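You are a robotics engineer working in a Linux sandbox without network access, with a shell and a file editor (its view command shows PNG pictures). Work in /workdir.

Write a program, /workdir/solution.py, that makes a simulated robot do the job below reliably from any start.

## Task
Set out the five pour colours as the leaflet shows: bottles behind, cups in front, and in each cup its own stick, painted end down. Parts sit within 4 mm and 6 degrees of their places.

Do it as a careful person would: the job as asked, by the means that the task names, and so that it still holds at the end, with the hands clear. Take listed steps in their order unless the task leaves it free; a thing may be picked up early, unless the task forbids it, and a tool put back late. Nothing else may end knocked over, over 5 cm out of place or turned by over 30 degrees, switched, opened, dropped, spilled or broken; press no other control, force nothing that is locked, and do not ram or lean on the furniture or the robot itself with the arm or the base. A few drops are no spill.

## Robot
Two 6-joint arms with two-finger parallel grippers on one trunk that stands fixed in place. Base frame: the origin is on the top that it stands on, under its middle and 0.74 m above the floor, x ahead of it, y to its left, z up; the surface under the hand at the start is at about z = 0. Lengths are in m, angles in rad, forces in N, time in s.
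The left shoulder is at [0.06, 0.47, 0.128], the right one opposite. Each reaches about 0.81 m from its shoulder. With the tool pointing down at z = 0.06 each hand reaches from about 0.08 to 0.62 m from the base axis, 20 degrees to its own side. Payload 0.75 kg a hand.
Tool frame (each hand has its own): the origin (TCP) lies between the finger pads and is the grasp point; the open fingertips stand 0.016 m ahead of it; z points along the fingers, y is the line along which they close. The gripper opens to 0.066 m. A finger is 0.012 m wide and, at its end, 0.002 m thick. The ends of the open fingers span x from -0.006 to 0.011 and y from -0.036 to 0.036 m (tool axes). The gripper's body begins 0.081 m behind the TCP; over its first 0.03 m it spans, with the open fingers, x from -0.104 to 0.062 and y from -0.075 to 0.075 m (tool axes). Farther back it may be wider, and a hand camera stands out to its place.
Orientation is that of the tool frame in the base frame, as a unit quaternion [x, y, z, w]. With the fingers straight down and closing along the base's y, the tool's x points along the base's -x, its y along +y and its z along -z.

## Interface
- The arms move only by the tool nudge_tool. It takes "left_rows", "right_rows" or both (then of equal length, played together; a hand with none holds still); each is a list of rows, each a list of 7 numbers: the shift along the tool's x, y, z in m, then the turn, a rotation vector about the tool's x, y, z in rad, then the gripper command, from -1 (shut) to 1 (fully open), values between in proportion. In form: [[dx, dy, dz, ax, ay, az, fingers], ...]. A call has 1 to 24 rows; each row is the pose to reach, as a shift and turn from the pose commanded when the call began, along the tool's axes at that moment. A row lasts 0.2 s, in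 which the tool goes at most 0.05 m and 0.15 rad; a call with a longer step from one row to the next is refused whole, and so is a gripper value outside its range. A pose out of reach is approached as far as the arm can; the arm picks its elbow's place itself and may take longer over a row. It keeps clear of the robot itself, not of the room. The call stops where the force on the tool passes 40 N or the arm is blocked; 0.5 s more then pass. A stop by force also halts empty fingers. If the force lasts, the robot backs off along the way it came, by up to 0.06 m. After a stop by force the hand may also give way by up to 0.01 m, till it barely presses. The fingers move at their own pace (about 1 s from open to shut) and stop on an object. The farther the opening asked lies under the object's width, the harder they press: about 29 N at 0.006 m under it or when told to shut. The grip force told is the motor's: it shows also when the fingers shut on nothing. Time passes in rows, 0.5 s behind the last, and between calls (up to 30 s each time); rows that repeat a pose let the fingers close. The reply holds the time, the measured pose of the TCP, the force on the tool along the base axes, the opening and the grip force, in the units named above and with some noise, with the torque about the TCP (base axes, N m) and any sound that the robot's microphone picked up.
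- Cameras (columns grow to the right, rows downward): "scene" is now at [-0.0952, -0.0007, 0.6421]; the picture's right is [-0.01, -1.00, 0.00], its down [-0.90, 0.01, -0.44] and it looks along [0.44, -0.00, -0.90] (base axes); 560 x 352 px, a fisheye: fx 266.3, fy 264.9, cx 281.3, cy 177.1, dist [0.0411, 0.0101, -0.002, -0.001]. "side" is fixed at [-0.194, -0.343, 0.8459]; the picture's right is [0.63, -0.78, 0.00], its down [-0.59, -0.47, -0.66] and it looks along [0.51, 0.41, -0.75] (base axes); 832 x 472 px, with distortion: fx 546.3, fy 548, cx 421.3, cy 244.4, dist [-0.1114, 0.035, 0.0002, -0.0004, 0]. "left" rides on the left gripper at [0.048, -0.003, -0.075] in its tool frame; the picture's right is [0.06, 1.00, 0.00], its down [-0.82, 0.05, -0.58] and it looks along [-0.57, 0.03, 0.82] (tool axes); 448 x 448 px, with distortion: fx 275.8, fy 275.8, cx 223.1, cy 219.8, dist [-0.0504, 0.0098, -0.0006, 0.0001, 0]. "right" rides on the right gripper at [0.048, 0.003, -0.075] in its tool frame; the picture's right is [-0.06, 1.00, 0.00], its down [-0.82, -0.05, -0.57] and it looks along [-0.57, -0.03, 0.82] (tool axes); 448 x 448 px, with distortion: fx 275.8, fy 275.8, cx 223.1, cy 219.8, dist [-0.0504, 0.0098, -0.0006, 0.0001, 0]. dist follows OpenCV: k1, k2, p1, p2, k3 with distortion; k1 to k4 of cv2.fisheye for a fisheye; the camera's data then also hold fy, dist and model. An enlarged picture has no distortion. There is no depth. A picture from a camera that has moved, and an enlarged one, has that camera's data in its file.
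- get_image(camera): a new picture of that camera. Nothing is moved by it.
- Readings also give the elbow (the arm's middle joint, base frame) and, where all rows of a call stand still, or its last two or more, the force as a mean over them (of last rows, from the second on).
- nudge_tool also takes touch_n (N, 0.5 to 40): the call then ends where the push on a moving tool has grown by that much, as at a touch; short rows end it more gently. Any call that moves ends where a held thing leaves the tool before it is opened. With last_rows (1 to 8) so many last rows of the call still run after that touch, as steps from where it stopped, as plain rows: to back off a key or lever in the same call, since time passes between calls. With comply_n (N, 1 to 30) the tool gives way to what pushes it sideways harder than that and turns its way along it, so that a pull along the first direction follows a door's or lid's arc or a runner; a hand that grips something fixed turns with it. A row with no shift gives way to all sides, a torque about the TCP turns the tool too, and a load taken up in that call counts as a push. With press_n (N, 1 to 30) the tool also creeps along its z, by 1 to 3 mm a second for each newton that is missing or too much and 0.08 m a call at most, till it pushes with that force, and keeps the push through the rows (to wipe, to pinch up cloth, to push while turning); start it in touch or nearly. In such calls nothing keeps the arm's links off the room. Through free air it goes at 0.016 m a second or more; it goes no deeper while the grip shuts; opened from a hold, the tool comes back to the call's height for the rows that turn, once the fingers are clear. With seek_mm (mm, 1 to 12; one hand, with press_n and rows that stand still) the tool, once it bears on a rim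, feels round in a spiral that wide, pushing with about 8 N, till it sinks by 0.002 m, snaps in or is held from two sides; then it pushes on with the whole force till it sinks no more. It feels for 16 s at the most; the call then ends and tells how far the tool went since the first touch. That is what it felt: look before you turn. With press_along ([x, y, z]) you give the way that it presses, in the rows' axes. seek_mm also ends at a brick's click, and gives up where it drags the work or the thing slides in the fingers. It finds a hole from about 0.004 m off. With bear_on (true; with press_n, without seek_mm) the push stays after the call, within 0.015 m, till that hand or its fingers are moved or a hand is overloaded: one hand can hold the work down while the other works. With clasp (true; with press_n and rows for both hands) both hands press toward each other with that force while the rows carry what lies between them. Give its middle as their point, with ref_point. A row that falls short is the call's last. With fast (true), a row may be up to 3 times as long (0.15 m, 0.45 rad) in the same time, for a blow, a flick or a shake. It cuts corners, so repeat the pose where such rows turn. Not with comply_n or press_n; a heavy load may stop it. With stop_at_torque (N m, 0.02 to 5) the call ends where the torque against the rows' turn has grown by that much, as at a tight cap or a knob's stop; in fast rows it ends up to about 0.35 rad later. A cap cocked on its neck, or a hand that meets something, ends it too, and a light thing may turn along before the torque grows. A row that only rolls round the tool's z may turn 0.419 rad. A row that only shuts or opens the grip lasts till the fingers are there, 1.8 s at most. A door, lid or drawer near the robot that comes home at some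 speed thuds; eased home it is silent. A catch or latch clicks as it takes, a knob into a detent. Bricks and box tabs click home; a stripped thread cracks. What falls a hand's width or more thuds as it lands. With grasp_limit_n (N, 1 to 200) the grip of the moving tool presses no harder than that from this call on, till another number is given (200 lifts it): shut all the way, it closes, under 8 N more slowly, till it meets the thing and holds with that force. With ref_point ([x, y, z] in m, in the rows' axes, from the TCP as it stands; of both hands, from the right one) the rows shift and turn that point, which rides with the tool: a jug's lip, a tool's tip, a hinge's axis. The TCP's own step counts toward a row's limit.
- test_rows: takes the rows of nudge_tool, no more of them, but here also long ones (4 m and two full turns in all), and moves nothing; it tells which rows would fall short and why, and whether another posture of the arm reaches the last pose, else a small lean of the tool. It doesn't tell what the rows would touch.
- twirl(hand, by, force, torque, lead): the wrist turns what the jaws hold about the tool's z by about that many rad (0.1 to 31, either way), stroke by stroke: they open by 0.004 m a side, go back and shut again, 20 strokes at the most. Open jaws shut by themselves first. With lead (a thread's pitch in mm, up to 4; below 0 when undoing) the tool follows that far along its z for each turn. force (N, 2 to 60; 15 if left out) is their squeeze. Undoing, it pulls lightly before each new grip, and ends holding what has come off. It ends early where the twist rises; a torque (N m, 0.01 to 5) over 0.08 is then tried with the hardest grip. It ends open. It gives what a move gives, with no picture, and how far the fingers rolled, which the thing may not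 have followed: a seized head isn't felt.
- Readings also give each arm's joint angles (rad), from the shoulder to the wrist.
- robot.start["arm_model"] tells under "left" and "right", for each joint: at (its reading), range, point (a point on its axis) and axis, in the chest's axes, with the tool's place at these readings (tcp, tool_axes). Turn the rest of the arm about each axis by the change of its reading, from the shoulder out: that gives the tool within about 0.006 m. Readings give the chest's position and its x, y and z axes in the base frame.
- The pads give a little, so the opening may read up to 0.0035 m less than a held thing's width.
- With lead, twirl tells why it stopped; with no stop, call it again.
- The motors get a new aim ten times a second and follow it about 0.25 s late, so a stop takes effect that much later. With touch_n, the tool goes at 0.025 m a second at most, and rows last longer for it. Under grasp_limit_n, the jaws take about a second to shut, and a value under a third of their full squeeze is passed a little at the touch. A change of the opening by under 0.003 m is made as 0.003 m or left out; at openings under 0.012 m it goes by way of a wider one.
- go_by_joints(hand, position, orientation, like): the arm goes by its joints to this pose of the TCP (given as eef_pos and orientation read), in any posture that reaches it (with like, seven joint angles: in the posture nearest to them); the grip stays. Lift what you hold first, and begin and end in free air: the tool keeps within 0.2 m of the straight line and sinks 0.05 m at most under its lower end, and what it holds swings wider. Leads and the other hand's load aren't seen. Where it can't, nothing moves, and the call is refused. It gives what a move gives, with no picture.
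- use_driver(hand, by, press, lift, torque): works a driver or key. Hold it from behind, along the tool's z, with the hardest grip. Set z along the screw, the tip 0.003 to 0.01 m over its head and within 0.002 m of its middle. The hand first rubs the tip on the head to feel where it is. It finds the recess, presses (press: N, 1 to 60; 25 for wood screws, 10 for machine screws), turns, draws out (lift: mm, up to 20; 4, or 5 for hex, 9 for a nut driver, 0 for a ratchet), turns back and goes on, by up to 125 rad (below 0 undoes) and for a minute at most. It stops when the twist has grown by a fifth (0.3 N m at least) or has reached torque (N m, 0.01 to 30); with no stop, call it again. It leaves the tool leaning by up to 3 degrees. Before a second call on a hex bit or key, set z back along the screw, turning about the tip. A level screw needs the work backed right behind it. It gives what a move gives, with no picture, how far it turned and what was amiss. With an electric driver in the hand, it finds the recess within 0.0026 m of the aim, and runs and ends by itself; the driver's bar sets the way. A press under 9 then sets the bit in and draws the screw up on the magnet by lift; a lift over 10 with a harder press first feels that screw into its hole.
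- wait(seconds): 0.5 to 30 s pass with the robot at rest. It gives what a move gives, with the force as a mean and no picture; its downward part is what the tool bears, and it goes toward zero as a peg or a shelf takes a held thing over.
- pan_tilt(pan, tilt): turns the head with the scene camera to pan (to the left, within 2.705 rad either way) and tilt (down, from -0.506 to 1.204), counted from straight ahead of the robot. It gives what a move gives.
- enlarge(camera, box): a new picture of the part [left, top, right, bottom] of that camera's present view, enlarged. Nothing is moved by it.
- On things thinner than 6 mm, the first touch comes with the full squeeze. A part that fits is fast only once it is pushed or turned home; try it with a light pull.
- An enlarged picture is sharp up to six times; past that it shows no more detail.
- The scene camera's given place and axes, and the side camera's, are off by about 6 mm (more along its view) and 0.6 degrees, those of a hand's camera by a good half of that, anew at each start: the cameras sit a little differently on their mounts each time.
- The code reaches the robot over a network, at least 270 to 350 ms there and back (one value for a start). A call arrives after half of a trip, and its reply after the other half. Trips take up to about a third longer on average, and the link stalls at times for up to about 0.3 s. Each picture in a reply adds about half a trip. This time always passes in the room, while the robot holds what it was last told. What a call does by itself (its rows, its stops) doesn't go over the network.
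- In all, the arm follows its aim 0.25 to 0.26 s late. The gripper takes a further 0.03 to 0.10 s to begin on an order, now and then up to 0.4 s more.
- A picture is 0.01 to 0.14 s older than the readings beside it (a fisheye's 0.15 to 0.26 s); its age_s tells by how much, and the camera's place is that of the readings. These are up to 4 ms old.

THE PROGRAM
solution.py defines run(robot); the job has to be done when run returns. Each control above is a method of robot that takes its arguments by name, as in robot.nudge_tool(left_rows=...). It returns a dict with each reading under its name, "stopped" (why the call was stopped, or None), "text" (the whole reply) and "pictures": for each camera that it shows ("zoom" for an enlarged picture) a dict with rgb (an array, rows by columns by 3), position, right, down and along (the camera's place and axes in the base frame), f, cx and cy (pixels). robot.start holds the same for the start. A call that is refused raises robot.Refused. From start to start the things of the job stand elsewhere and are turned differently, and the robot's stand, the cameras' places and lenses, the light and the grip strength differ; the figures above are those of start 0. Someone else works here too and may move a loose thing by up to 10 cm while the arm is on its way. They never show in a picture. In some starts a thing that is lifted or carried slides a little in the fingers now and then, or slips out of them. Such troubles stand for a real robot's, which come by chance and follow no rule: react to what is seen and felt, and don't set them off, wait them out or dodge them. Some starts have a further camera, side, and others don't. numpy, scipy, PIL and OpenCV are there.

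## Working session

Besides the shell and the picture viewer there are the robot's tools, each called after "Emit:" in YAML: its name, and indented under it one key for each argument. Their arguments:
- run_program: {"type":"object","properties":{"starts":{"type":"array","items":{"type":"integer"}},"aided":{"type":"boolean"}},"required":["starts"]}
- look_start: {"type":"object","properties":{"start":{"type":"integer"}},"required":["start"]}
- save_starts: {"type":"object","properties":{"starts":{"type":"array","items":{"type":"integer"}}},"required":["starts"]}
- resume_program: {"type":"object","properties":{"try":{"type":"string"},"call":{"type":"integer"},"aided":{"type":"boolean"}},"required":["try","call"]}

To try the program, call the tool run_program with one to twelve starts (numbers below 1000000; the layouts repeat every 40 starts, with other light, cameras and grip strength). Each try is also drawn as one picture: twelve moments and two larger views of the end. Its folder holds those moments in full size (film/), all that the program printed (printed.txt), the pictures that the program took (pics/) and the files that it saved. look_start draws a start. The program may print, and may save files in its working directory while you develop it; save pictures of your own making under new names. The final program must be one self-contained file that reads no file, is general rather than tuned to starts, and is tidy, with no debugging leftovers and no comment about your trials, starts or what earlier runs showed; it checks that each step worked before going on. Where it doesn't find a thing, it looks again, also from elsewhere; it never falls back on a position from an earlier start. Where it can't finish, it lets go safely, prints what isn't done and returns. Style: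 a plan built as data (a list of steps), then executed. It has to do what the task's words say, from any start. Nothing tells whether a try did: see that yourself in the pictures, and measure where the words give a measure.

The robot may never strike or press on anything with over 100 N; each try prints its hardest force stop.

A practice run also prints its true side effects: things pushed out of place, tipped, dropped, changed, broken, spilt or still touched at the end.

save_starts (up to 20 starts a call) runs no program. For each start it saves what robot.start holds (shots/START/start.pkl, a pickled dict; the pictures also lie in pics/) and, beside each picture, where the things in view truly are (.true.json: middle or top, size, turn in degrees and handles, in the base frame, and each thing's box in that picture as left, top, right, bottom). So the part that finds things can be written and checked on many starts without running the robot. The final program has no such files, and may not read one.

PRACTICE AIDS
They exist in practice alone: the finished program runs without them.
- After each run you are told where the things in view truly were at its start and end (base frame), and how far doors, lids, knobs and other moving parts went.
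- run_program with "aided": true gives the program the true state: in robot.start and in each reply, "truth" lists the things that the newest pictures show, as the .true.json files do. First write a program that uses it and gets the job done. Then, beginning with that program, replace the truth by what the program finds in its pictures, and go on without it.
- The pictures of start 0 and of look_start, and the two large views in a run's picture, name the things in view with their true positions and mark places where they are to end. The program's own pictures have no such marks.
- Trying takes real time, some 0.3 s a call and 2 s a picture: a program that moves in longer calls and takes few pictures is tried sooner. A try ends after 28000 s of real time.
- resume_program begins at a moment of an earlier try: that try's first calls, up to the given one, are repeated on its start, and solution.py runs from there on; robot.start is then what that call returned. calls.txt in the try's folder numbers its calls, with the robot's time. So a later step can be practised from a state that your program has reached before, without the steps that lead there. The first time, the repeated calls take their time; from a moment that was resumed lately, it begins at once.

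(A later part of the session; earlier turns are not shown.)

Emit:
run_program:
  starts: [113,117,106,118,122,103,110,107]
  aided: true

```text
start 113: the program ran to its end; ended at 1416 s after 614 calls; force stops 0; side effects: none; picture: runs/034_start113/film.png
truly, at the start (base frame, m): sealed copper bottle middle [0.272, -0.248, 0.052], turned 122.0 degrees; copper class cup middle [0.41, 0.411, 0.035], turned -59.0 degrees; copper tipped stick middle [0.455, -0.132, 0.063], turned -90.0 degrees; sealed teal bottle middle [0.438, -0.311, 0.052], turned -118.0 degrees; teal class cup middle [0.464, 0.529, 0.035], turned -65.0 degrees; teal tipped stick middle [0.455, -0.012, 0.063], turned -90.0 degrees; sealed violet bottle middle [0.399, -0.211, 0.052], turned -69.0 degrees; violet class cup middle [0.507, 0.191, 0.035], turned 64.0 degrees; violet tipped stick middle [0.455, -0.172, 0.063], turned -90.0 degrees; sealed berry bottle middle [0.226, -0.17, 0.052], turned 25.0 degrees; berry class cup middle [0.227, 0.387, 0.035], turned 133.0 degrees; berry tipped stick middle [0.455, -0.048, 0.063], turned -90.0 degrees; sealed gold bottle middle [0.387, -0.138, 0.052], turned 5.0 degrees; gold class cup middle [0.261, 0.506, 0.035], turned -163.0 degrees; gold tipped stick middle [0.455, -0.092, 0.063], turned -90.0 degrees; kitchen roll middle [0.72, 0.65, 0.115], turned -70.0 degrees
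truly, at the end (base frame, m): sealed copper bottle middle [0.333, 0.26, 0.064], turned 112.0 degrees; copper class cup middle [0.262, 0.259, 0.047], turned -103.0 degrees; copper tipped stick middle [0.261, 0.275, 0.068], turned 4.0 degrees; sealed teal bottle middle [0.332, 0.18, 0.064], turned -109.0 degrees; teal class cup middle [0.26, 0.182, 0.047], turned -126.0 degrees; teal tipped stick middle [0.261, 0.198, 0.068], turned 0.0 degrees; sealed violet bottle middle [0.332, 0.101, 0.064], turned -8.0 degrees; violet class cup middle [0.261, 0.1, 0.047], turned 47.0 degrees; violet tipped stick middle [0.261, 0.116, 0.068], turned 0.0 degrees; sealed berry bottle middle [0.332, 0.021, 0.064], turned -5.0 degrees; berry class cup middle [0.259, 0.02, 0.047], turned 102.0 degrees; berry tipped stick middle [0.259, 0.036, 0.068], turned -2.0 degrees; sealed gold bottle middle [0.332, -0.06, 0.064], turned 45.0 degrees; gold class cup middle [0.26, -0.06, 0.047], turned 148.0 degrees; gold tipped stick middle [0.26, -0.044, 0.068], turned 0.0 degrees
gold stick: the gold stick has shifted in the hand
calls 614 real 1075

start 117: the program ran to its end; ended at 1187 s after 543 calls; force stops 0; side effects: none; picture: runs/034_start117/film.png
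truly, at the start (base frame, m): sealed copper bottle middle [0.207, -0.164, 0.052], turned -134.0 degrees; copper class cup middle [0.466, 0.426, 0.035], turned 0.0 degrees; copper tipped stick middle [0.455, -0.083, 0.063], turned -90.0 degrees; sealed teal bottle middle [0.423, -0.248, 0.052], turned 140.0 degrees; teal class cup middle [0.398, 0.512, 0.035], turned 33.0 degrees; teal tipped stick middle [0.455, 0.037, 0.063], turned -90.0 degrees; sealed violet bottle middle [0.355, -0.087, 0.052], turned -79.0 degrees; violet class cup middle [0.442, 0.349, 0.035], turned 79.0 degrees; violet tipped stick middle [0.455, -0.123, 0.063], turned -90.0 degrees; sealed berry bottle middle [0.146, -0.143, 0.052], turned -102.0 degrees; berry class cup middle [0.216, 0.437, 0.035], turned 113.0 degrees; berry tipped stick middle [0.455, 0.002, 0.063], turned -90.0 degrees; sealed gold bottle middle [0.308, -0.218, 0.052], turned 135.0 degrees; gold class cup middle [0.198, 0.568, 0.035], turned -161.0 degrees; gold tipped stick middle [0.455, -0.043, 0.063], turned -90.0 degrees; kitchen roll middle [0.72, 0.7, 0.115], turned -70.0 degrees
truly, at the end (base frame, m): sealed copper bottle middle [0.332, 0.31, 0.064], turned -54.0 degrees; copper class cup middle [0.261, 0.311, 0.047], turned -30.0 degrees; copper tipped stick middle [0.261, 0.327, 0.068], turned 178.0 degrees; sealed teal bottle middle [0.333, 0.23, 0.064], turned 150.0 degrees; teal class cup middle [0.261, 0.23, 0.047], turned -27.0 degrees; teal tipped stick middle [0.263, 0.246, 0.068], turned -4.0 degrees; sealed violet bottle middle [0.332, 0.15, 0.064], turned -70.0 degrees; violet class cup middle [0.261, 0.149, 0.047], turned -15.0 degrees; violet tipped stick middle [0.261, 0.165, 0.068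], turned 2.0 degrees; sealed berry bottle middle [0.331, 0.07, 0.064], turned -51.0 degrees; berry class cup middle [0.262, 0.071, 0.047], turned 104.0 degrees; berry tipped stick middle [0.262, 0.087, 0.068], turned 179.0 degrees; sealed gold bottle middle [0.332, -0.011, 0.064], turned 144.0 degrees; gold class cup middle [0.26, -0.01, 0.047], turned 119.0 degrees; gold tipped stick middle [0.261, 0.006, 0.068], turned 0.0 degrees
gold cup: the gold cup has shifted in the hand
calls 543 real 906

start 106: the program ran to its end; ended at 1164 s after 530 calls; force stops 0; side effects: none; picture: runs/034_start106/film.png
truly, at the start (base frame, m): sealed copper bottle middle [0.179, -0.198, 0.052], turned -135.0 degrees; copper class cup middle [0.483, 0.379, 0.035], turned -85.0 degrees; copper tipped stick middle [0.455, -0.133, 0.063], turned -90.0 degrees; sealed teal bottle middle [0.491, -0.232, 0.052], turned -91.0 degrees; teal class cup middle [0.386, 0.49, 0.035], turned -11.0 degrees; teal tipped stick middle [0.455, -0.013, 0.063], turned -90.0 degrees; sealed violet bottle middle [0.352, -0.194, 0.052], turned -99.0 degrees; violet class cup middle [0.457, 0.216, 0.035], turned 11.0 degrees; violet tipped stick middle [0.455, -0.173, 0.063], turned -90.0 degrees; sealed berry bottle middle [0.183, -0.107, 0.052], turned -51.0 degrees; berry class cup middle [0.192, 0.362, 0.035], turned 85.0 degrees; berry tipped stick middle [0.455, -0.048, 0.063], turned -90.0 degrees; sealed gold bottle middle [0.226, -0.304, 0.052], turned 15.0 degrees; gold class cup middle [0.295, 0.356, 0.035], turned -174.0 degrees; gold tipped stick middle [0.455, -0.093, 0.063], turned -90.0 degrees; kitchen roll middle [0.72, 0.65, 0.115], turned -70.0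 degrees
truly, at the end (base frame, m): sealed copper bottle middle [0.333, 0.261, 0.064], turned -125.0 degrees; copper class cup middle [0.261, 0.259, 0.047], turned -125.0 degrees; copper tipped stick middle [0.262, 0.275, 0.068], turned -1.0 degrees; sealed teal bottle middle [0.332, 0.18, 0.064], turned -41.0 degrees; teal class cup middle [0.261, 0.178, 0.047], turned -61.0 degrees; teal tipped stick middle [0.26, 0.194, 0.068], turned 2.0 degrees; sealed violet bottle middle [0.332, 0.1, 0.064], turned -79.0 degrees; violet class cup middle [0.26, 0.099, 0.047], turned -9.0 degrees; violet tipped stick middle [0.261, 0.115, 0.068], turned -3.0 degrees; sealed berry bottle middle [0.332, 0.019, 0.064], turned -31.0 degrees; berry class cup middle [0.26, 0.02, 0.047], turned 54.0 degrees; berry tipped stick middle [0.26, 0.035, 0.068], turned -2.0 degrees; sealed gold bottle middle [0.332, -0.06, 0.064], turned 25.0 degrees; gold class cup middle [0.26, -0.06, 0.047], turned 175.0 degrees; gold tipped stick middle [0.26, -0.044, 0.068], turned 178.0 degrees
gold stick: the gold stick has shifted in the hand
gold stick: the gold stick has shifted in the hand
calls 530 real 924

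start 118: the program ran to its end; ended at 1103 s after 499 calls; force stops 0; side effects: none; picture: runs/034_start118/film.png
truly, at the start (base frame, m): sealed copper bottle middle [0.147, -0.235, 0.052], turned -98.0 degrees; copper class cup middle [0.449, 0.45, 0.035], turned -85.0 degrees; copper tipped stick middle [0.455, -0.083, 0.063], turned -90.0 degrees; sealed teal bottle middle [0.536, -0.184, 0.052], turned -30.0 degrees; teal class cup middle [0.426, 0.547, 0.035], turned 157.0 degrees; teal tipped stick middle [0.455, 0.037, 0.063], turned -90.0 degrees; sealed violet bottle middle [0.397, -0.074, 0.052], turned 92.0 degrees; violet class cup middle [0.443, 0.243, 0.035], turned 86.0 degrees; violet tipped stick middle [0.455, -0.123, 0.063], turned -90.0 degrees; sealed berry bottle middle [0.386, -0.169, 0.052], turned 156.0 degrees; berry class cup middle [0.26, 0.418, 0.035], turned -135.0 degrees; berry tipped stick middle [0.455, 0.002, 0.063], turned -90.0 degrees; sealed gold bottle middle [0.307, -0.25, 0.052], turned -87.0 degrees; gold class cup middle [0.204, 0.561, 0.035], turned -158.0 degrees; gold tipped stick middle [0.455, -0.043, 0.063], turned -90.0 degrees; colours leaflet middle [0.659, 0.3, 0.133], turned -79.0 degrees
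truly, at the end (base frame, m): sealed copper bottle middle [0.332, 0.31, 0.064], turned -118.0 degrees; copper class cup middle [0.26, 0.31, 0.047], turned -135.0 degrees; copper tipped stick middle [0.259, 0.325, 0.068], turned 1.0 degrees; sealed teal bottle middle [0.333, 0.231, 0.064], turned 70.0 degrees; teal class cup middle [0.26, 0.23, 0.047], turned 117.0 degrees; teal tipped stick middle [0.261, 0.246, 0.068], turned 0.0 degrees; sealed violet bottle middle [0.333, 0.15, 0.064], turned 61.0 degrees; violet class cup middle [0.261, 0.15, 0.047], turned 66.0 degrees; violet tipped stick middle [0.26, 0.166, 0.068], turned 1.0 degrees; sealed berry bottle middle [0.332, 0.07, 0.064], turned -165.0 degrees; berry class cup middle [0.26, 0.07, 0.047], turned -174.0 degrees; berry tipped stick middle [0.259, 0.087, 0.068], turned 2.0 degrees; sealed gold bottle middle [0.332, -0.01, 0.064], turned -67.0 degrees; gold class cup middle [0.26, -0.011, 0.047], turned 141.0 degrees; gold tipped stick middle [0.259, 0.005, 0.068], turned 4.0 degrees
calls 499 real 858

start 122: the program ran to its end; ended at 1285 s after 569 calls; force stops 0; side effects: none; picture: runs/034_start122/film.png
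truly, at the start (base frame, m): sealed copper bottle middle [0.203, -0.34, 0.052], turned 21.0 degrees; copper class cup middle [0.418, 0.33, 0.035], turned -74.0 degrees; copper tipped stick middle [0.455, -0.183, 0.063], turned -90.0 degrees; sealed teal bottle middle [0.527, -0.343, 0.052], turned 82.0 degrees; teal class cup middle [0.368, 0.487, 0.035], turned 11.0 degrees; teal tipped stick middle [0.455, -0.063, 0.063], turned -90.0 degrees; sealed violet bottle middle [0.359, -0.224, 0.052], turned -71.0 degrees; violet class cup middle [0.469, 0.201, 0.035], turned 164.0 degrees; violet tipped stick middle [0.455, -0.223, 0.063], turned -90.0 degrees; sealed berry bottle middle [0.204, -0.224, 0.052], turned -75.0 degrees; berry class cup middle [0.194, 0.311, 0.035], turned 41.0 degrees; berry tipped stick middle [0.455, -0.098, 0.063], turned -90.0 degrees; sealed gold bottle middle [0.32, -0.315, 0.052], turned -111.0 degrees; gold class cup middle [0.223, 0.455, 0.035], turned 176.0 degrees; gold tipped stick middle [0.455, -0.143, 0.063], turned -90.0 degrees; colours leaflet middle [0.643, 0.237, 0.133], turned -88.0 degrees
truly, at the end (base frame, m): sealed copper bottle middle [0.333, 0.209, 0.064], turned 11.0 degrees; copper class cup middle [0.258, 0.21, 0.047], turned -105.0 degrees; copper tipped stick middle [0.258, 0.225, 0.068], turned -179.0 degrees; sealed teal bottle middle [0.332, 0.131, 0.064], turned 93.0 degrees; teal class cup middle [0.259, 0.13, 0.047], turned -39.0 degrees; teal tipped stick middle [0.259, 0.146, 0.068], turned 2.0 degrees; sealed violet bottle middle [0.333, 0.05, 0.064], turned -51.0 degrees; violet class cup middle [0.26, 0.05, 0.047], turned 144.0 degrees; violet tipped stick middle [0.261, 0.066, 0.068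], turned -3.0 degrees; sealed berry bottle middle [0.332, -0.03, 0.064], turned -75.0 degrees; berry class cup middle [0.259, -0.029, 0.047], turned 41.0 degrees; berry tipped stick middle [0.26, -0.014, 0.068], turned -2.0 degrees; sealed gold bottle middle [0.332, -0.109, 0.064], turned -91.0 degrees; gold class cup middle [0.26, -0.11, 0.047], turned -83.0 degrees; gold tipped stick middle [0.26, -0.095, 0.068], turned -179.0 degrees
violet cup: the violet cup is not where it was
calls 569 real 988

start 103: the program ran to its end; ended at 1270 s after 564 calls; force stops 0; side effects: none; picture: runs/034_start103/film.png
truly, at the start (base frame, m): sealed copper bottle middle [0.169, -0.247, 0.052], turned -130.0 degrees; copper class cup middle [0.521, 0.322, 0.035], turned -84.0 degrees; copper tipped stick middle [0.455, -0.183, 0.063], turned -90.0 degrees; sealed teal bottle middle [0.498, -0.291, 0.052], turned -39.0 degrees; teal class cup middle [0.516, 0.466, 0.035], turned -119.0 degrees; teal tipped stick middle [0.455, -0.063, 0.063], turned -90.0 degrees; sealed violet bottle middle [0.365, -0.204, 0.052], turned -94.0 degrees; violet class cup middle [0.435, 0.279, 0.035], turned -30.0 degrees; violet tipped stick middle [0.455, -0.223, 0.063], turned -90.0 degrees; sealed berry bottle middle [0.246, -0.228, 0.052], turned 12.0 degrees; berry class cup middle [0.259, 0.356, 0.035], turned 113.0 degrees; berry tipped stick middle [0.455, -0.098, 0.063], turned -90.0 degrees; sealed gold bottle middle [0.267, -0.31, 0.052], turned -72.0 degrees; gold class cup middle [0.367, 0.423, 0.035], turned -158.0 degrees; gold tipped stick middle [0.455, -0.143, 0.063], turned -90.0 degrees; kitchen roll middle [0.72, 0.6, 0.115], turned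 -70.0 degrees
truly, at the end (base frame, m): sealed copper bottle middle [0.332, 0.21, 0.064], turned -160.0 degrees; copper class cup middle [0.26, 0.21, 0.047], turned -113.0 degrees; copper tipped stick middle [0.26, 0.225, 0.068], turned -179.0 degrees; sealed teal bottle middle [0.332, 0.13, 0.064], turned -10.0 degrees; teal class cup middle [0.26, 0.13, 0.047], turned -169.0 degrees; teal tipped stick middle [0.26, 0.145, 0.068], turned 0.0 degrees; sealed violet bottle middle [0.333, 0.049, 0.064], turned -74.0 degrees; violet class cup middle [0.261, 0.049, 0.047], turned -49.0 degrees; violet tipped stick middle [0.261, 0.065, 0.068], turned -1.0 degrees; sealed berry bottle middle [0.333, -0.03, 0.064], turned 12.0 degrees; berry class cup middle [0.261, -0.031, 0.047], turned 93.0 degrees; berry tipped stick middle [0.26, -0.015, 0.068], turned 3.0 degrees; sealed gold bottle middle [0.332, -0.109, 0.064], turned -62.0 degrees; gold class cup middle [0.26, -0.112, 0.047], turned 157.0 degrees; gold tipped stick middle [0.26, -0.096, 0.068], turned 180.0 degrees
calls 564 real 963

start 110: the program ran to its end; ended at 1297 s after 563 calls; force stops 0; side effects: none; picture: runs/034_start110/film.png
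truly, at the start (base frame, m): sealed copper bottle middle [0.27, -0.311, 0.052], turned 173.0 degrees; copper class cup middle [0.442, 0.347, 0.035], turned -96.0 degrees; copper tipped stick middle [0.455, -0.183, 0.063], turned -90.0 degrees; sealed teal bottle middle [0.54, -0.266, 0.052], turned 124.0 degrees; teal class cup middle [0.36, 0.494, 0.035], turned -7.0 degrees; teal tipped stick middle [0.455, -0.063, 0.063], turned -90.0 degrees; sealed violet bottle middle [0.332, -0.241, 0.052], turned -101.0 degrees; violet class cup middle [0.459, 0.165, 0.035], turned 42.0 degrees; violet tipped stick middle [0.455, -0.223, 0.063], turned -90.0 degrees; sealed berry bottle middle [0.268, -0.208, 0.052], turned -77.0 degrees; berry class cup middle [0.26, 0.338, 0.035], turned 105.0 degrees; berry tipped stick middle [0.455, -0.098, 0.063], turned -90.0 degrees; sealed gold bottle middle [0.37, -0.353, 0.052], turned -98.0 degrees; gold class cup middle [0.165, 0.313, 0.035], turned -158.0 degrees; gold tipped stick middle [0.455, -0.143, 0.063], turned -90.0 degrees; kitchen roll middle [0.72, 0.6, 0.115], turned -70.0 degrees
truly, at the end (base frame, m): sealed copper bottle middle [0.332, 0.209, 0.064], turned 171.0 degrees; copper class cup middle [0.26, 0.209, 0.047], turned -131.0 degrees; copper tipped stick middle [0.26, 0.225, 0.068], turned 1.0 degrees; sealed teal bottle middle [0.332, 0.129, 0.064], turned 113.0 degrees; teal class cup middle [0.261, 0.129, 0.047], turned -67.0 degrees; teal tipped stick middle [0.261, 0.145, 0.068], turned 0.0 degrees; sealed violet bottle middle [0.331, 0.05, 0.064], turned -171.0 degrees; violet class cup middle [0.26, 0.049, 0.047], turned 23.0 degrees; violet tipped stick middle [0.259, 0.065, 0.068], turned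 2.0 degrees; sealed berry bottle middle [0.332, -0.03, 0.064], turned -68.0 degrees; berry class cup middle [0.26, -0.031, 0.047], turned 89.0 degrees; berry tipped stick middle [0.261, -0.015, 0.068], turned 179.0 degrees; sealed gold bottle middle [0.332, -0.109, 0.064], turned -57.0 degrees; gold class cup middle [0.26, -0.109, 0.047], turned 82.0 degrees; gold tipped stick middle [0.26, -0.094, 0.068], turned 1.0 degrees
calls 563 real 982

start 107: the program ran to its end; ended at 1255 s after 569 calls; force stops 0; side effects: none; picture: runs/034_start107/film.png
truly, at the start (base frame, m): sealed copper bottle middle [0.143, -0.247, 0.052], turned -69.0 degrees; copper class cup middle [0.383, 0.345, 0.035], turned -89.0 degrees; copper tipped stick middle [0.455, -0.183, 0.063], turned -90.0 degrees; sealed teal bottle middle [0.535, -0.309, 0.052], turned -67.0 degrees; teal class cup middle [0.471, 0.374, 0.035], turned 11.0 degrees; teal tipped stick middle [0.455, -0.063, 0.063], turned -90.0 degrees; sealed violet bottle middle [0.362, -0.255, 0.052], turned 47.0 degrees; violet class cup middle [0.423, 0.183, 0.035], turned -1.0 degrees; violet tipped stick middle [0.455, -0.223, 0.063], turned -90.0 degrees; sealed berry bottle middle [0.253, -0.244, 0.052], turned -88.0 degrees; berry class cup middle [0.197, 0.364, 0.035], turned 106.0 degrees; berry tipped stick middle [0.455, -0.098, 0.063], turned -90.0 degrees; sealed gold bottle middle [0.316, -0.331, 0.052], turned -103.0 degrees; gold class cup middle [0.344, 0.48, 0.035], turned 159.0 degrees; gold tipped stick middle [0.455, -0.143, 0.063], turned -90.0 degrees; kitchen roll middle [0.72, 0.6, 0.115], turned -70.0 degrees
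truly, at the end (base frame, m): sealed copper bottle middle [0.333, 0.21, 0.064], turned -99.0 degrees; copper class cup middle [0.261, 0.209, 0.047], turned -124.0 degrees; copper tipped stick middle [0.262, 0.225, 0.068], turned -180.0 degrees; sealed teal bottle middle [0.331, 0.131, 0.064], turned -77.0 degrees; teal class cup middle [0.259, 0.129, 0.047], turned -30.0 degrees; teal tipped stick middle [0.259, 0.145, 0.068], turned -1.0 degrees; sealed violet bottle middle [0.332, 0.05, 0.064], turned 77.0 degrees; violet class cup middle [0.259, 0.051, 0.047], turned -1.0 degrees; violet tipped stick middle [0.259, 0.067, 0.068], turned 0.0 degrees; sealed berry bottle middle [0.333, -0.03, 0.064], turned -78.0 degrees; berry class cup middle [0.26, -0.03, 0.047], turned 75.0 degrees; berry tipped stick middle [0.261, -0.014, 0.068], turned 179.0 degrees; sealed gold bottle middle [0.332, -0.111, 0.064], turned -84.0 degrees; gold class cup middle [0.26, -0.109, 0.047], turned 113.0 degrees; gold tipped stick middle [0.26, -0.094, 0.068], turned -177.0 degrees
calls 569 real 979
```

```bash
cd /workdir/dev; ls; ls src; ls ../runs | tail -20; cat build.py
```

```text
__pycache__
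a1.py
a2.py
a3.py
a4.py
a5.py
a6.py
b1.py
b2.py
b3.py
b4.py
b5.py
ba.py
base0.py
build.py
c1.py
cb.pkl
cb.py
cb2.py
cb3.py
cb4.py
chaos.py
chaos.txt
dbg.py
e5.py
e5b.py
ed1.py
ed2.py
ed3.py
edt.py
exp1.py
exp2.py
exp3.py
exp4.py
exp5.py
exp6.py
fa.py
ff.py
fin.pkl
fin.py
fin2.py
fits.pkl
fo.py
fol.py
hold.py
hold2.py
hold3.py
hs.py
hs2.py
hv.py
ic.py
ic2.py
ic3.py
ic4.pkl
ic4.py
ic5.pkl
ic5.py
k0.py
lb.py
lg.sh
lint.py
lk.py
lo.py
m.png
m2.png
m_bottle.png
m_cup.png
mont.py
off.py
only.py
rh.py
rh2.py
rh3.py
s1.txt
s2.txt
sb.pkl
sb.py
sb2.npy
sb2.py
sb3.py
sb4.npy
sb4.py
sb5.npy
sb5.py
sb6.py
sb7.pkl
sb7.py
sb8.py
sb9.npy
sb9.py
se.py
se2.py
se3.py
shape.py
sim.py
sim2.py
skew.py
sl.py
sm.sh
sol.py
solution_027.py
solution_030.py
sp.py
src
src_020
src_022
src_023
src_024
src_025
src_026
src_027
src_030
src_032
st.py
stats.py
sv.pkl
sv.py
sv2.py
sv2_0.pkl
sv2_1.pkl
sv3.py
t1.py
t2.py
t3.py
t4.py
t5.py
t6.py
tr.py
tv.pkl
tv0.py
tv1.npy
tv1.py
tv2.pkl
tv2.py
tv3.py
tv4.py
u.py
v0.py
w1.py
yw.pkl
yw.py
yw2.py
yw3.py
yw4.py
yw5.py
yw6.py
yw7.py
10_base.py
20_view.py
30_shapes.py
40_kinematics.py
50_arm.py
60_finding.py
70_planning.py
80_job.py
032_start116
032_start117
032_start120
032_start123
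033_start103
033_start106
033_start113
033_start117
033_start118
033_start119
033_start121
033_start122
034_start103
034_start106
034_start107
034_start110
034_start113
034_start117
034_start118
034_start122
import glob,sys,os
D='/workdir/dev/'
def source(upto='99'):
    return '\n\n'.join(open(f).read().rstrip('\n')+'\n' for f in sorted(glob.glob(D+'src/*.py')) if os.path.basename(f)[:2]<=upto)
if __name__=='__main__':
    s=source(); open(D+'sol.py','w').write(s)
    if len(sys.argv)>1 and sys.argv[1]=='final': open('/workdir/solution.py','w').write(s)
    elif len(sys.argv)>1: open('/workdir/solution.py','w').write(s+'\n\n'+''.join(open(D+a+'.py').read()+'\n' for a in sys.argv[1:]))
```

```bash
cd /workdir/dev; cp -r src src_034; python3 build.py final; python3 lint.py; ls ../resume.txt resume.txt 2>&1; wc -l ../solution.py; awk 'length>120' ../solution.py | wc -l; for r in ../runs/034_*; do echo == $r; cat $r/printed.txt | head -20; grep -E "INCUP|STRAIGHTEN|NONE" $r/log.txt | cut -c1-200 | head -20; done
```

```text
unused top run
ls: cannot access '../resume.txt': No such file or directory
ls: cannot access 'resume.txt': No such file or directory
2114 ../solution.py
0
== ../runs/034_start103
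calls 564 real 963
337/734s    INCUP the teal stick teal hand [1.1 1.1 0.3] [ 0.9  0.6 -5.5] askew 0.93 err [-0.4 -0.6 -0.4] tilt 24.2/24 yaw -5.5/-7.0
337/734s  STRAIGHTEN the teal stick
349/760s    INCUP the teal stick teal hand [-0.2  0.6 -0.2] [-0.3  0.1  0.3] askew 0.23 err [0.2 0.9 0.1] tilt 25.3/25 yaw 0.3/0.0
391/862s    INCUP the violet stick violet hand [-2.1  0.9  0.3] [0.7 2.5 3.4] askew 0.76 err [-0.7  0.7  0.7] tilt 24.4/24 yaw 3.4/3.0
391/862s  STRAIGHTEN the violet stick
402/887s    INCUP the violet stick violet hand [-0.4  0.4 -0.3] [-0.7 -0.1 -0.3] askew 0.22 err [-1.   0.1  0.1] tilt 25.7/25 yaw -0.3/-1.0
444/986s    INCUP the copper stick copper hand [ 1.7 -2.  -1.9] [-4.4 -4.4 -2. ] askew 1.08 err [0.2 0.  0.2] tilt 29.7/30 yaw -1.8/0.0
444/986s  STRAIGHTEN the copper stick
454/1009s    INCUP the copper stick copper hand [-0.9  0.2 -0.4] [-0.7  0.   1. ] askew 0.32 err [-0.4  0.2 -0.2] tilt 25.7/25 yaw 1.0/1.0
481/1064s    INCUP the gold stick gold hand [ 1.2 -2.8 -2.7] [-5.9  0.6 -5.5] askew 1.35 err [-0.1  3.4  1.8] tilt 31.0/31 yaw -5.5/-5.0
481/1064s  STRAIGHTEN the gold stick
500/1116s    INCUP the gold stick gold hand [-0.2  1.   0.1] [0.5 0.6 1.5] askew 0.34 err [-0.5  3.2  1.6] tilt 24.5/25 yaw 1.5/0.0
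534/1193s    INCUP the berry stick berry hand [-3.3 -1.3 -1.2] [-3.   4.2  4.2] askew 1.23 err [-0.4 -0.4  0.2] tilt 28.2/28 yaw 4.1/3.0
534/1193s  STRAIGHTEN the berry stick
544/1219s    INCUP the berry stick berry hand [-1.3  0.4 -0.2] [-0.3  1.3  3. ] askew 0.54 err [-0.4  0.3  0.2] tilt 25.3/25 yaw 3.0/3.0
547/1226s    INCUP the copper stick copper hand [-0.8  0.1 -0.4] [-0.8 -0.2  1. ] askew 0.30 err [-0.3  0.1 -0.3] tilt 25.8/25 yaw 1.0/1.0
549/1230s    INCUP the teal stick teal hand [-0.   0.5 -0.2] [-0.3  0.1  0.6] askew 0.19 err [0.4 0.9 0.2] tilt 25.3/25 yaw 0.6/0.0
551/1234s    INCUP the violet stick violet hand [-0.4  0.4 -0.3] [-0.6  0.1  0.3] askew 0.22 err [-1.   0.2  0.1] tilt 25.6/25 yaw 0.3/-1.0
553/1238s    INCUP the berry stick berry hand [-1.4  0.3 -0.3] [-0.5  1.7  3.1] askew 0.59 err [-0.6  0.2  0.1] tilt 25.6/25 yaw 3.1/3.0
560/1259s    INCUP the gold stick gold hand [-0.4  1.   0. ] [0.5 0.9 1.1] askew 0.36 err [-0.7  3.2  1.5] tilt 24.6/25 yaw 1.1/0.0
== ../runs/034_start106
gold stick: the gold stick has shifted in the hand
gold stick: the gold stick has shifted in the hand
calls 530 real 924
325/709s    INCUP the teal stick teal hand [-0.5  0.4 -0.5] [-0.8  0.9  1.2] askew 0.28 err [ 0.8 -0.4 -0.8] tilt 25.8/25 yaw 1.2/2.0
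369/812s    INCUP the violet stick violet hand [ 0.7  0.4 -0.4] [-0.8 -0.7 -2. ] askew 0.38 err [ 0.8  0.1 -0.6] tilt 25.8/25 yaw -2.0/-3.0
411/907s    INCUP the copper stick copper hand [0.9 1.  0.1] [ 0.5 -2.  -1.5] askew 0.45 err [ 0.6  0.7 -0.1] tilt 24.5/24 yaw -1.5/-1.0
460/1009s    INCUP the gold stick gold hand [0.7 2.3 1.4] [ 3.5 -1.1 -0.7] askew 0.93 err [-0.1  0.   0.7] tilt 21.5/22 yaw -0.7/-2.0
460/1009s  STRAIGHTEN the gold stick
472/1033s    INCUP the gold stick gold hand [ 0.2  0.5 -0.2] [-0.3  0.2 -0.4] askew 0.19 err [ 0.4 -0.8  0.1] tilt 25.3/26 yaw -0.4/-2.0
502/1103s    INCUP the berry stick berry hand [-1.3  0.1 -0.6] [-1.3  1.   4.8] askew 0.85 err [ 0.1 -0.1 -0.6] tilt 26.2/26 yaw 4.8/5.0
502/1103s  STRAIGHTEN the berry stick
515/1131s    INCUP the berry stick berry hand [ 0.6  0.6 -0.1] [-0.2 -0.7 -2.1] askew 0.37 err [ 1.   0.4 -0.2] tilt 25.2/25 yaw -2.1/-2.0
518/1138s    INCUP the copper stick copper hand [0.7 1.  0.2] [ 0.7 -1.8 -1.5] askew 0.42 err [ 0.5  0.7 -0. ] tilt 24.3/24 yaw -1.6/-1.0
520/1142s    INCUP the teal stick teal hand [-0.4  0.4 -0.5] [-0.8  0.7  1.1] askew 0.26 err [ 0.9 -0.5 -0.8] tilt 25.8/25 yaw 1.1/2.0
522/1145s    INCUP the violet stick violet hand [ 0.7  0.4 -0.4] [-0.7 -0.9 -2.5] askew 0.45 err [ 0.8  0.1 -0.5] tilt 25.7/25 yaw -2.5/-3.0
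524/1149s    INCUP the berry stick berry hand [ 0.6  0.6 -0.2] [-0.3 -0.2 -1.3] askew 0.31 err [ 1.   0.4 -0.3] tilt 25.3/25 yaw -1.3/-2.0
526/1153s    INCUP the gold stick gold hand [ 0.1  0.4 -0.2] [-0.3  0.5  0.3] askew 0.16 err [ 0.3 -0.9  0.2] tilt 25.3/26 yaw 0.3/-2.0
== ../runs/034_start107
calls 569 real 979
340/733s    INCUP the teal stick teal hand [ 1.4 -2.3 -2.1] [-5.1 -2.5 -4.4] askew 1.21 err [ 0.7 -0.6 -0. ] tilt 30.1/30 yaw -4.3/-3.0
340/733s  STRAIGHTEN the teal stick
350/755s    INCUP the teal stick teal hand [-0.3  0.5 -0.3] [-0.5  0.1 -0.1] askew 0.24 err [-0.   0.2 -0.2] tilt 25.5/25 yaw -0.1/-1.0
394/859s    INCUP the violet stick violet hand [-2.1 -2.7 -2.5] [-5.4 -1.1  9.3] askew 1.81 err [ 0.8  0.5 -1.2] tilt 30.5/30 yaw 9.4/10.0
394/859s  STRAIGHTEN the violet stick
405/883s    INCUP the violet stick violet hand [ 0.1  0.6 -0.2] [-0.2  0.1  0.4] askew 0.22 err [ 1.1 -0.2 -0.8] tilt 25.2/25 yaw 0.4/0.0
449/984s    INCUP the copper stick copper hand [ 3.  -4.1 -3. ] [-6.5 -4.1 -6.1] askew 1.95 err [-0.  -3.1 -1.7] tilt 31.5/29 yaw -5.9/-5.0
449/984s  STRAIGHTEN the copper stick
462/1010s    INCUP the copper stick copper hand [-2.1  1.3  0.5] [1.2 2.2 4.7] askew 0.89 err [-2.1  1.3 -0.2] tilt 23.8/24 yaw 4.7/6.0
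462/1010s  STRAIGHTEN the copper stick
471/1031s    INCUP the copper stick copper hand [ 0.1  0.3 -0.4] [-0.7 -0.8 -0.4] askew 0.19 err [-1.9  0.3 -0.1] tilt 25.7/26 yaw -0.4/0.0
503/1104s    INCUP the gold stick gold hand [ 0.4  0.5 -0.3] [-0.4 -3.3  1.9] askew 0.64 err [0.  0.4 0.3] tilt 25.7/26 yaw 1.9/3.0
542/1198s    INCUP the berry stick berry hand [-0.2 -1.7 -1.9] [-4.1 -0.6  1.4] askew 0.84 err [ 0.2 -1.  -0.2] tilt 29.1/29 yaw 1.4/3.0
542/1198s  STRAIGHTEN the berry stick
554/1222s    INCUP the berry stick berry hand [ 0.5  0.3 -0.4] [-0.8 -0.4 -1.1] askew 0.25 err [-0.1 -0.  -0.7] tilt 25.8/26 yaw -1.1/-1.0
557/1229s    INCUP the copper stick copper hand [ 0.1  0.3 -0.4] [-0.8 -0.7 -0.1] askew 0.17 err [-1.9  0.3 -0.1] tilt 25.8/26 yaw -0.1/0.0
559/1232s    INCUP the teal stick teal hand [-0.3  0.6 -0.3] [-0.5  0.2 -0.1] askew 0.23 err [ 0.   0.2 -0.2] tilt 25.5/25 yaw -0.1/-1.0
561/1236s    INCUP the violet stick violet hand [-0.   0.6 -0.1] [-0.2 -0.1 -0.2] askew 0.20 err [ 0.9 -0.2 -0.7] tilt 25.2/25 yaw -0.2/0.0
563/1240s    INCUP the berry stick berry hand [ 0.5  0.3 -0.4] [-0.8 -0.3 -0.8] askew 0.23 err [-0.1 -0.  -0.7] tilt 25.8/26 yaw -0.8/-1.0
565/1244s    INCUP the gold stick gold hand [ 0.4  0.6 -0.2] [-0.2 -3.4  1.9] askew 0.66 err [0.1 0.5 0.3] tilt 25.5/26 yaw 1.9/3.0
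== ../runs/034_start110
calls 563 real 982
339/750s    INCUP the teal stick teal hand [-0.6 -1.2 -1.6] [-3.5 -1.3  1.9] askew 0.70 err [ 0.6  0.3 -1. ] tilt 28.6/28 yaw 2.0/3.0
339/750s  STRAIGHTEN the teal stick
350/774s    INCUP the teal stick teal hand [-0.1  0.8 -0.1] [-0.1  0.3 -0.8] askew 0.27 err [ 0.1  0.3 -0.5] tilt 25.1/25 yaw -0.8/0.0
391/877s    INCUP the violet stick violet hand [ 0.6 -1.9 -2. ] [-4.6 -1.6 -0.7] askew 0.95 err [ 0.4 -0.8  0.1] tilt 29.6/29 yaw -0.7/1.0
391/877s  STRAIGHTEN the violet stick
402/902s    INCUP the violet stick violet hand [-1.1  0.5 -0.2] [-0.4  0.5  1.9] askew 0.41 err [ 0.7  0.7 -0.2] tilt 25.4/25 yaw 1.9/2.0
442/1004s    INCUP the copper stick copper hand [-1.9 -0.4 -0.8] [-1.8  0.1  5.5] askew 0.96 err [-0.2  0.3 -0.4] tilt 26.8/27 yaw 5.5/6.0
442/1004s  STRAIGHTEN the copper stick
451/1025s    INCUP the copper stick copper hand [ 0.   0.9 -0. ] [0.2 0.  0.2] askew 0.29 err [ 0.8  0.5 -0.6] tilt 24.8/24 yaw 0.2/1.0
483/1101s    INCUP the gold stick gold hand [ 1.3 -0.1 -0.5] [-1.   0.9 -5.4] askew 0.92 err [ 0.5 -0.6  0.8] tilt 26.1/26 yaw -5.4/-7.0
483/1101s  STRAIGHTEN the gold stick
497/1140s    INCUP the gold stick gold hand [-0.9  0.1 -0.5] [-1.   1.4  2.7] askew 0.53 err [-0.7 -0.4  0.8] tilt 26.0/26 yaw 2.6/1.0
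534/1230s    INCUP the berry stick berry hand [-1.4 -0.5 -1. ] [-2.2  0.8  3.4] askew 0.69 err [ 0.6 -0.5  0. ] tilt 27.2/27 yaw 3.4/3.0
534/1230s  STRAIGHTEN the berry stick
546/1258s    INCUP the berry stick berry hand [1.2 0.8 0.1] [ 0.4 -1.3 -1.7] askew 0.46 err [1.1 0.7 0.1] tilt 24.7/25 yaw -1.7/-1.0
550/1267s    INCUP the copper stick copper hand [0.  0.9 0. ] [0.2 0.  0.2] askew 0.29 err [ 0.7  0.5 -0.5] tilt 24.8/24 yaw 0.2/1.0
552/1270s    INCUP the teal stick teal hand [-0.1  0.7 -0.1] [ 0.   0.5 -0.7] askew 0.25 err [ 0.   0.3 -0.4] tilt 25.0/25 yaw -0.7/0.0
554/1274s    INCUP the violet stick violet hand [-1.1  0.5 -0.2] [-0.3  0.9  3.1] askew 0.54 err [ 0.8  0.7 -0.1] tilt 25.2/25 yaw 3.1/2.0
556/1278s    INCUP the berry stick berry hand [ 1.1  0.8 -0. ] [ 0.2 -0.9 -1.1] askew 0.43 err [1.  0.7 0. ] tilt 24.9/25 yaw -1.1/-1.0
559/1285s    INCUP the gold stick gold hand [-0.9  0.1 -0.5] [-1.   1.4  2.7] askew 0.53 err [-0.7 -0.4  0.8] tilt 26.0/26 yaw 2.7/1.0
== ../runs/034_start113
gold stick: the gold stick has shifted in the hand
calls 614 real 1075
356/797s    INCUP the teal stick teal hand [-2.4  0.9  0.1] [0.5 2.3 5.6] askew 1.01 err [0.5 0.1 0.1] tilt 24.5/24 yaw 5.6/6.0
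356/797s  STRAIGHTEN the teal stick
366/820s    INCUP the teal stick teal hand [ 0.6  0.5 -0.2] [-0.3 -1.4 -1. ] askew 0.29 err [ 0.5 -1.3 -0.2] tilt 25.3/25 yaw -1.0/0.0
408/921s    INCUP the violet stick violet hand [-0.5 -1.5 -1.7] [-3.7 -0.   1.5] askew 0.76 err [ 0.8 -0.1 -0.8] tilt 28.7/28 yaw 1.5/2.0
408/921s  STRAIGHTEN the violet stick
419/946s    INCUP the violet stick violet hand [ 0.   0.2 -0.4] [-0.7  0.2 -0.4] askew 0.14 err [ 0.4 -0.5 -0.5] tilt 25.7/25 yaw -0.4/0.0
462/1050s    INCUP the copper stick copper hand [-0.8  0.6 -0.2] [-0.4  0.4  2. ] askew 0.35 err [-0.6  1.2  0.1] tilt 25.4/25 yaw 2.0/4.0
540/1240s    INCUP the gold stick gold hand [ 0.5 -2.7 -2.5] [-5.5  2.4 -5.9] askew 1.41 err [ 0.6 -0.1 -1.4] tilt 30.7/31 yaw -6.0/-8.0
540/1240s  STRAIGHTEN the gold stick
550/1264s    INCUP the gold stick gold hand [0.1 2.1 1. ] [ 2.7 -0.6  0. ] askew 0.78 err [ 0.3  1.7 -0.9] tilt 22.3/23 yaw 0.0/-1.0
550/1264s  STRAIGHTEN the gold stick
559/1285s    INCUP the gold stick gold hand [-0.2  0.8 -0. ] [ 0.1 -0.1  0.8] askew 0.28 err [-0.   1.4 -0.9] tilt 24.9/25 yaw 0.8/0.0
589/1357s    INCUP the berry stick berry hand [-3.6 -2.1 -1.8] [-4.5  3.6  8.4] askew 1.69 err [ 0.9 -0.2 -0. ] tilt 29.4/29 yaw 8.3/8.0
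589/1357s  STRAIGHTEN the berry stick
599/1381s    INCUP the berry stick berry hand [ 0.3  0.7 -0.1] [-0.1  0.1 -0.8] askew 0.24 err [ 1.7 -0.4 -0.4] tilt 25.1/25 yaw -0.8/-2.0
602/1388s    INCUP the copper stick copper hand [-1.   0.5 -0.2] [-0.4  0.5  1.8] askew 0.38 err [-0.7  1.1  0.1] tilt 25.4/25 yaw 1.8/4.0
604/1392s    INCUP the teal stick teal hand [ 0.6  0.5 -0.2] [-0.3 -1.3 -0.7] askew 0.28 err [ 0.5 -1.3 -0.2] tilt 25.3/25 yaw -0.7/0.0
606/1396s    INCUP the violet stick violet hand [ 0.2  0.5 -0.2] [-0.4  0.2  0.4] askew 0.19 err [ 0.6 -0.2 -0.4] tilt 25.4/25 yaw 0.4/0.0
608/1400s    INCUP the berry stick berry hand [ 0.2  0.7 -0.1] [-0.   0.  -0.9] askew 0.24 err [ 1.7 -0.4 -0.3] tilt 25.0/25 yaw -0.9/-2.0
610/1404s    INCUP the gold stick gold hand [-0.3  0.9 -0. ] [ 0.2 -0.2  0.3] askew 0.31 err [-0.1  1.5 -0.9] tilt 24.8/25 yaw 0.3/0.0
== ../runs/034_start117
gold cup: the gold cup has shifted in the hand
calls 543 real 906
349/764s    INCUP the teal stick teal hand [1.6 0.7 0.1] [ 0.3 -1.5 -3.7] askew 0.66 err [-0.4 -0.5  0.1] tilt 24.7/25 yaw -3.7/-4.0
391/862s    INCUP the violet stick violet hand [-1.2  0.7 -0. ] [0.  1.3 4.2] askew 0.73 err [-0.1  0.3  0. ] tilt 24.9/25 yaw 4.2/4.0
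391/862s  STRAIGHTEN the violet stick
402/887s    INCUP the violet stick violet hand [-0.4  0.8 -0. ] [0.2 0.7 1. ] askew 0.30 err [-0.2  0.4  0. ] tilt 24.8/25 yaw 1.0/2.0
434/954s    INCUP the copper stick copper hand [1.  0.8 0.2] [ 0.5 -1.7 -4.3] askew 0.78 err [ 0.5 -0.6  0.2] tilt 24.5/24 yaw -4.3/-4.0
434/954s  STRAIGHTEN the copper stick
443/974s    INCUP the copper stick copper hand [0.1 0.7 0. ] [ 0.2 -0.6 -1.6] askew 0.29 err [ 0.7 -0.6  0. ] tilt 24.8/24 yaw -1.6/-2.0
473/1037s    INCUP the gold stick gold hand [-3.  -1.5 -1.5] [-3.7  4.8  4.7] askew 1.28 err [-0.   0.7 -0.6] tilt 28.9/28 yaw 4.5/4.0
473/1037s  STRAIGHTEN the gold stick
486/1065s    INCUP the gold stick gold hand [ 0.9  0.3 -0.5] [-0.8 -1.5 -0.7] askew 0.34 err [ 0.8 -0.6 -0.6] tilt 25.9/26 yaw -0.7/0.0
516/1129s    INCUP the berry stick berry hand [ 2.   0.2 -0.3] [-0.6 -1.9 -5.1] askew 0.91 err [ 0.7  1.  -0.3] tilt 25.6/26 yaw -5.1/-5.0
516/1129s  STRAIGHTEN the berry stick
528/1155s    INCUP the berry stick berry hand [ 0.1  0.4 -0.2] [-0.3 -0.5  0.2] askew 0.16 err [-0.2 -0.8 -0.3] tilt 25.3/25 yaw 0.2/-1.0
531/1161s    INCUP the copper stick copper hand [0.2 0.8 0.1] [ 0.2 -0.8 -1.7] askew 0.31 err [ 0.8 -0.5  0.1] tilt 24.8/24 yaw -1.7/-2.0
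533/1165s    INCUP the teal stick teal hand [1.7 0.6 0. ] [ 0.2 -1.9 -4.3] askew 0.79 err [-0.2 -0.6  0.1] tilt 24.8/25 yaw -4.3/-4.0
535/1168s    INCUP the violet stick violet hand [-0.4  0.8 -0. ] [0.1 0.8 1.5] askew 0.29 err [-0.2  0.4  0. ] tilt 24.9/25 yaw 1.5/2.0
537/1172s    INCUP the berry stick berry hand [-0.1  0.4 -0.3] [-0.5  0.1  1.1] askew 0.20 err [-0.4 -0.9 -0.3] tilt 25.5/25 yaw 1.1/-1.0
539/1176s    INCUP the gold stick gold hand [ 0.9  0.2 -0.5] [-0.9 -1.2 -0.4] askew 0.36 err [ 0.9 -0.6 -0.6] tilt 26.0/26 yaw -0.4/0.0
== ../runs/034_start118
calls 499 real 858
337/736s    INCUP the teal stick teal hand [ 0.8  0.5 -0.3] [-0.5 -0.6 -0.3] askew 0.33 err [-0.2 -0.5 -0.2] tilt 25.5/25 yaw -0.3/0.0
377/828s    INCUP the violet stick violet hand [-0.3  0.7 -0.1] [ 0.  -0.6  1. ] askew 0.25 err [ 0.5  0.1 -0.3] tilt 25.0/25 yaw 1.0/1.0
419/924s    INCUP the copper stick copper hand [-0.7  0.2 -0.4] [-0.9  0.1  0.6] askew 0.29 err [ 0.8 -0.1 -0.3] tilt 25.9/26 yaw 0.6/1.0
452/996s    INCUP the gold stick gold hand [-1.2  0.4 -0.5] [-0.8  0.6  3.6] askew 0.62 err [ 0.  -0.  -1.3] tilt 25.8/26 yaw 3.6/4.0
483/1069s    INCUP the berry stick berry hand [-0.6  0.8 -0. ] [0.1 0.7 1.7] askew 0.33 err [ 0.7 -0.4 -0.3] tilt 24.9/25 yaw 1.7/2.0
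486/1076s    INCUP the copper stick copper hand [-0.8  0.2 -0.3] [-0.8  0.2  0.8] askew 0.30 err [ 0.7 -0.1 -0.3] tilt 25.8/26 yaw 0.8/1.0
488/1080s    INCUP the teal stick teal hand [ 0.7  0.5 -0.2] [-0.3 -0.6 -0.7] askew 0.30 err [-0.3 -0.5 -0.1] tilt 25.3/25 yaw -0.7/0.0
490/1083s    INCUP the violet stick violet hand [-0.2  0.7  0.1] [ 0.3 -0.6  0.6] askew 0.26 err [ 0.6  0.2 -0.1] tilt 24.7/25 yaw 0.6/1.0
492/1087s    INCUP the berry stick berry hand [-0.5  0.9  0. ] [0.2 0.7 2.3] askew 0.40 err [ 0.7 -0.3 -0.2] tilt 24.7/25 yaw 2.3/2.0
494/1091s    INCUP the gold stick gold hand [-1.2  0.3 -0.5] [-0.9  1.   4.3] askew 0.76 err [ 0.  -0.1 -1.3] tilt 25.9/26 yaw 4.3/4.0
== ../runs/034_start122
violet cup: the violet cup is not where it was
calls 569 real 988
343/759s    INCUP the teal stick teal hand [ 2.6 -0.2 -0.7] [-1.5 -2.9 -6.5] askew 1.22 err [ 0.3 -0.9 -0.3] tilt 26.5/26 yaw -6.5/-7.0
343/759s  STRAIGHTEN the teal stick
355/785s    INCUP the teal stick teal hand [-0.7  0.3 -0.5] [-0.8  1.3  1.1] askew 0.32 err [-0.  -1.3 -0.1] tilt 25.9/25 yaw 1.1/2.0
400/899s    INCUP the violet stick violet hand [-1.9  0.2 -0.3] [-0.8  0.   6.5] askew 1.09 err [-0.3  0.3 -0.4] tilt 25.8/26 yaw 6.5/7.0
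400/899s  STRAIGHTEN the violet stick
413/928s    INCUP the violet stick violet hand [ 1.3  0.5 -0.2] [-0.4 -1.7 -2.8] askew 0.55 err [ 0.9 -0.4 -0.3] tilt 25.4/25 yaw -2.8/-3.0
458/1031s    INCUP the copper stick copper hand [-3.1 -1.8 -1.6] [-4.2  4.4  2.6] askew 1.31 err [1.4 0.3 0.9] tilt 29.4/29 yaw 2.5/3.0
458/1031s  STRAIGHTEN the copper stick
467/1052s    INCUP the copper stick copper hand [-0.2  0.3 -0.4] [-0.8  0.3  0.5] askew 0.18 err [1.3 0.5 0.1] tilt 25.8/26 yaw 0.5/1.0
498/1124s    INCUP the gold stick gold hand [-5.7 -0.7 -0.5] [-1.5  3.4 13.5] askew 2.33 err [ 0.   0.1 -0.4] tilt 26.3/26 yaw 13.4/13.0
498/1124s  STRAIGHTEN the gold stick
509/1147s    INCUP the gold stick gold hand [-0.1  0.6 -0.2] [-0.1 -0.3  0.6] askew 0.22 err [ 0.6  0.4 -0. ] tilt 25.2/25 yaw 0.6/1.0
543/1224s    INCUP the berry stick berry hand [-4.3 -0.7 -0.8] [-2.1  4.3 10.2] askew 1.87 err [-0.4 -0.8  0.2] tilt 27.0/27 yaw 10.1/10.0
543/1224s  STRAIGHTEN the berry stick
554/1251s    INCUP the berry stick berry hand [ 0.8  0.  -0.6] [-1.3 -1.1 -1.5] askew 0.38 err [-0.4 -1.1 -0.6] tilt 26.3/26 yaw -1.5/-2.0
557/1258s    INCUP the copper stick copper hand [-0.3  0.3 -0.4] [-0.8  0.4  0.6] askew 0.20 err [1.2 0.5 0.1] tilt 25.8/26 yaw 0.6/1.0
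559/1262s    INCUP the teal stick teal hand [-0.6  0.4 -0.4] [-0.7  1.1  1.5] askew 0.33 err [ 0.1 -1.2  0. ] tilt 25.7/25 yaw 1.5/2.0
561/1266s    INCUP the violet stick violet hand [ 1.2  0.5 -0.2] [-0.4 -1.6 -2.8] askew 0.54 err [ 0.8 -0.4 -0.3] tilt 25.4/25 yaw -2.8/-3.0
563/1270s    INCUP the berry stick berry hand [ 0.8  0.  -0.5] [-1.2 -0.9 -1.3] askew 0.33 err [-0.3 -1.1 -0.5] tilt 26.2/26 yaw -1.3/-2.0
565/1274s    INCUP the gold stick gold hand [-0.1  0.4 -0.2] [-0.3  0.2  1.2] askew 0.21 err [ 0.6  0.3 -0.1] tilt 25.3/25 yaw 1.2/1.0
```

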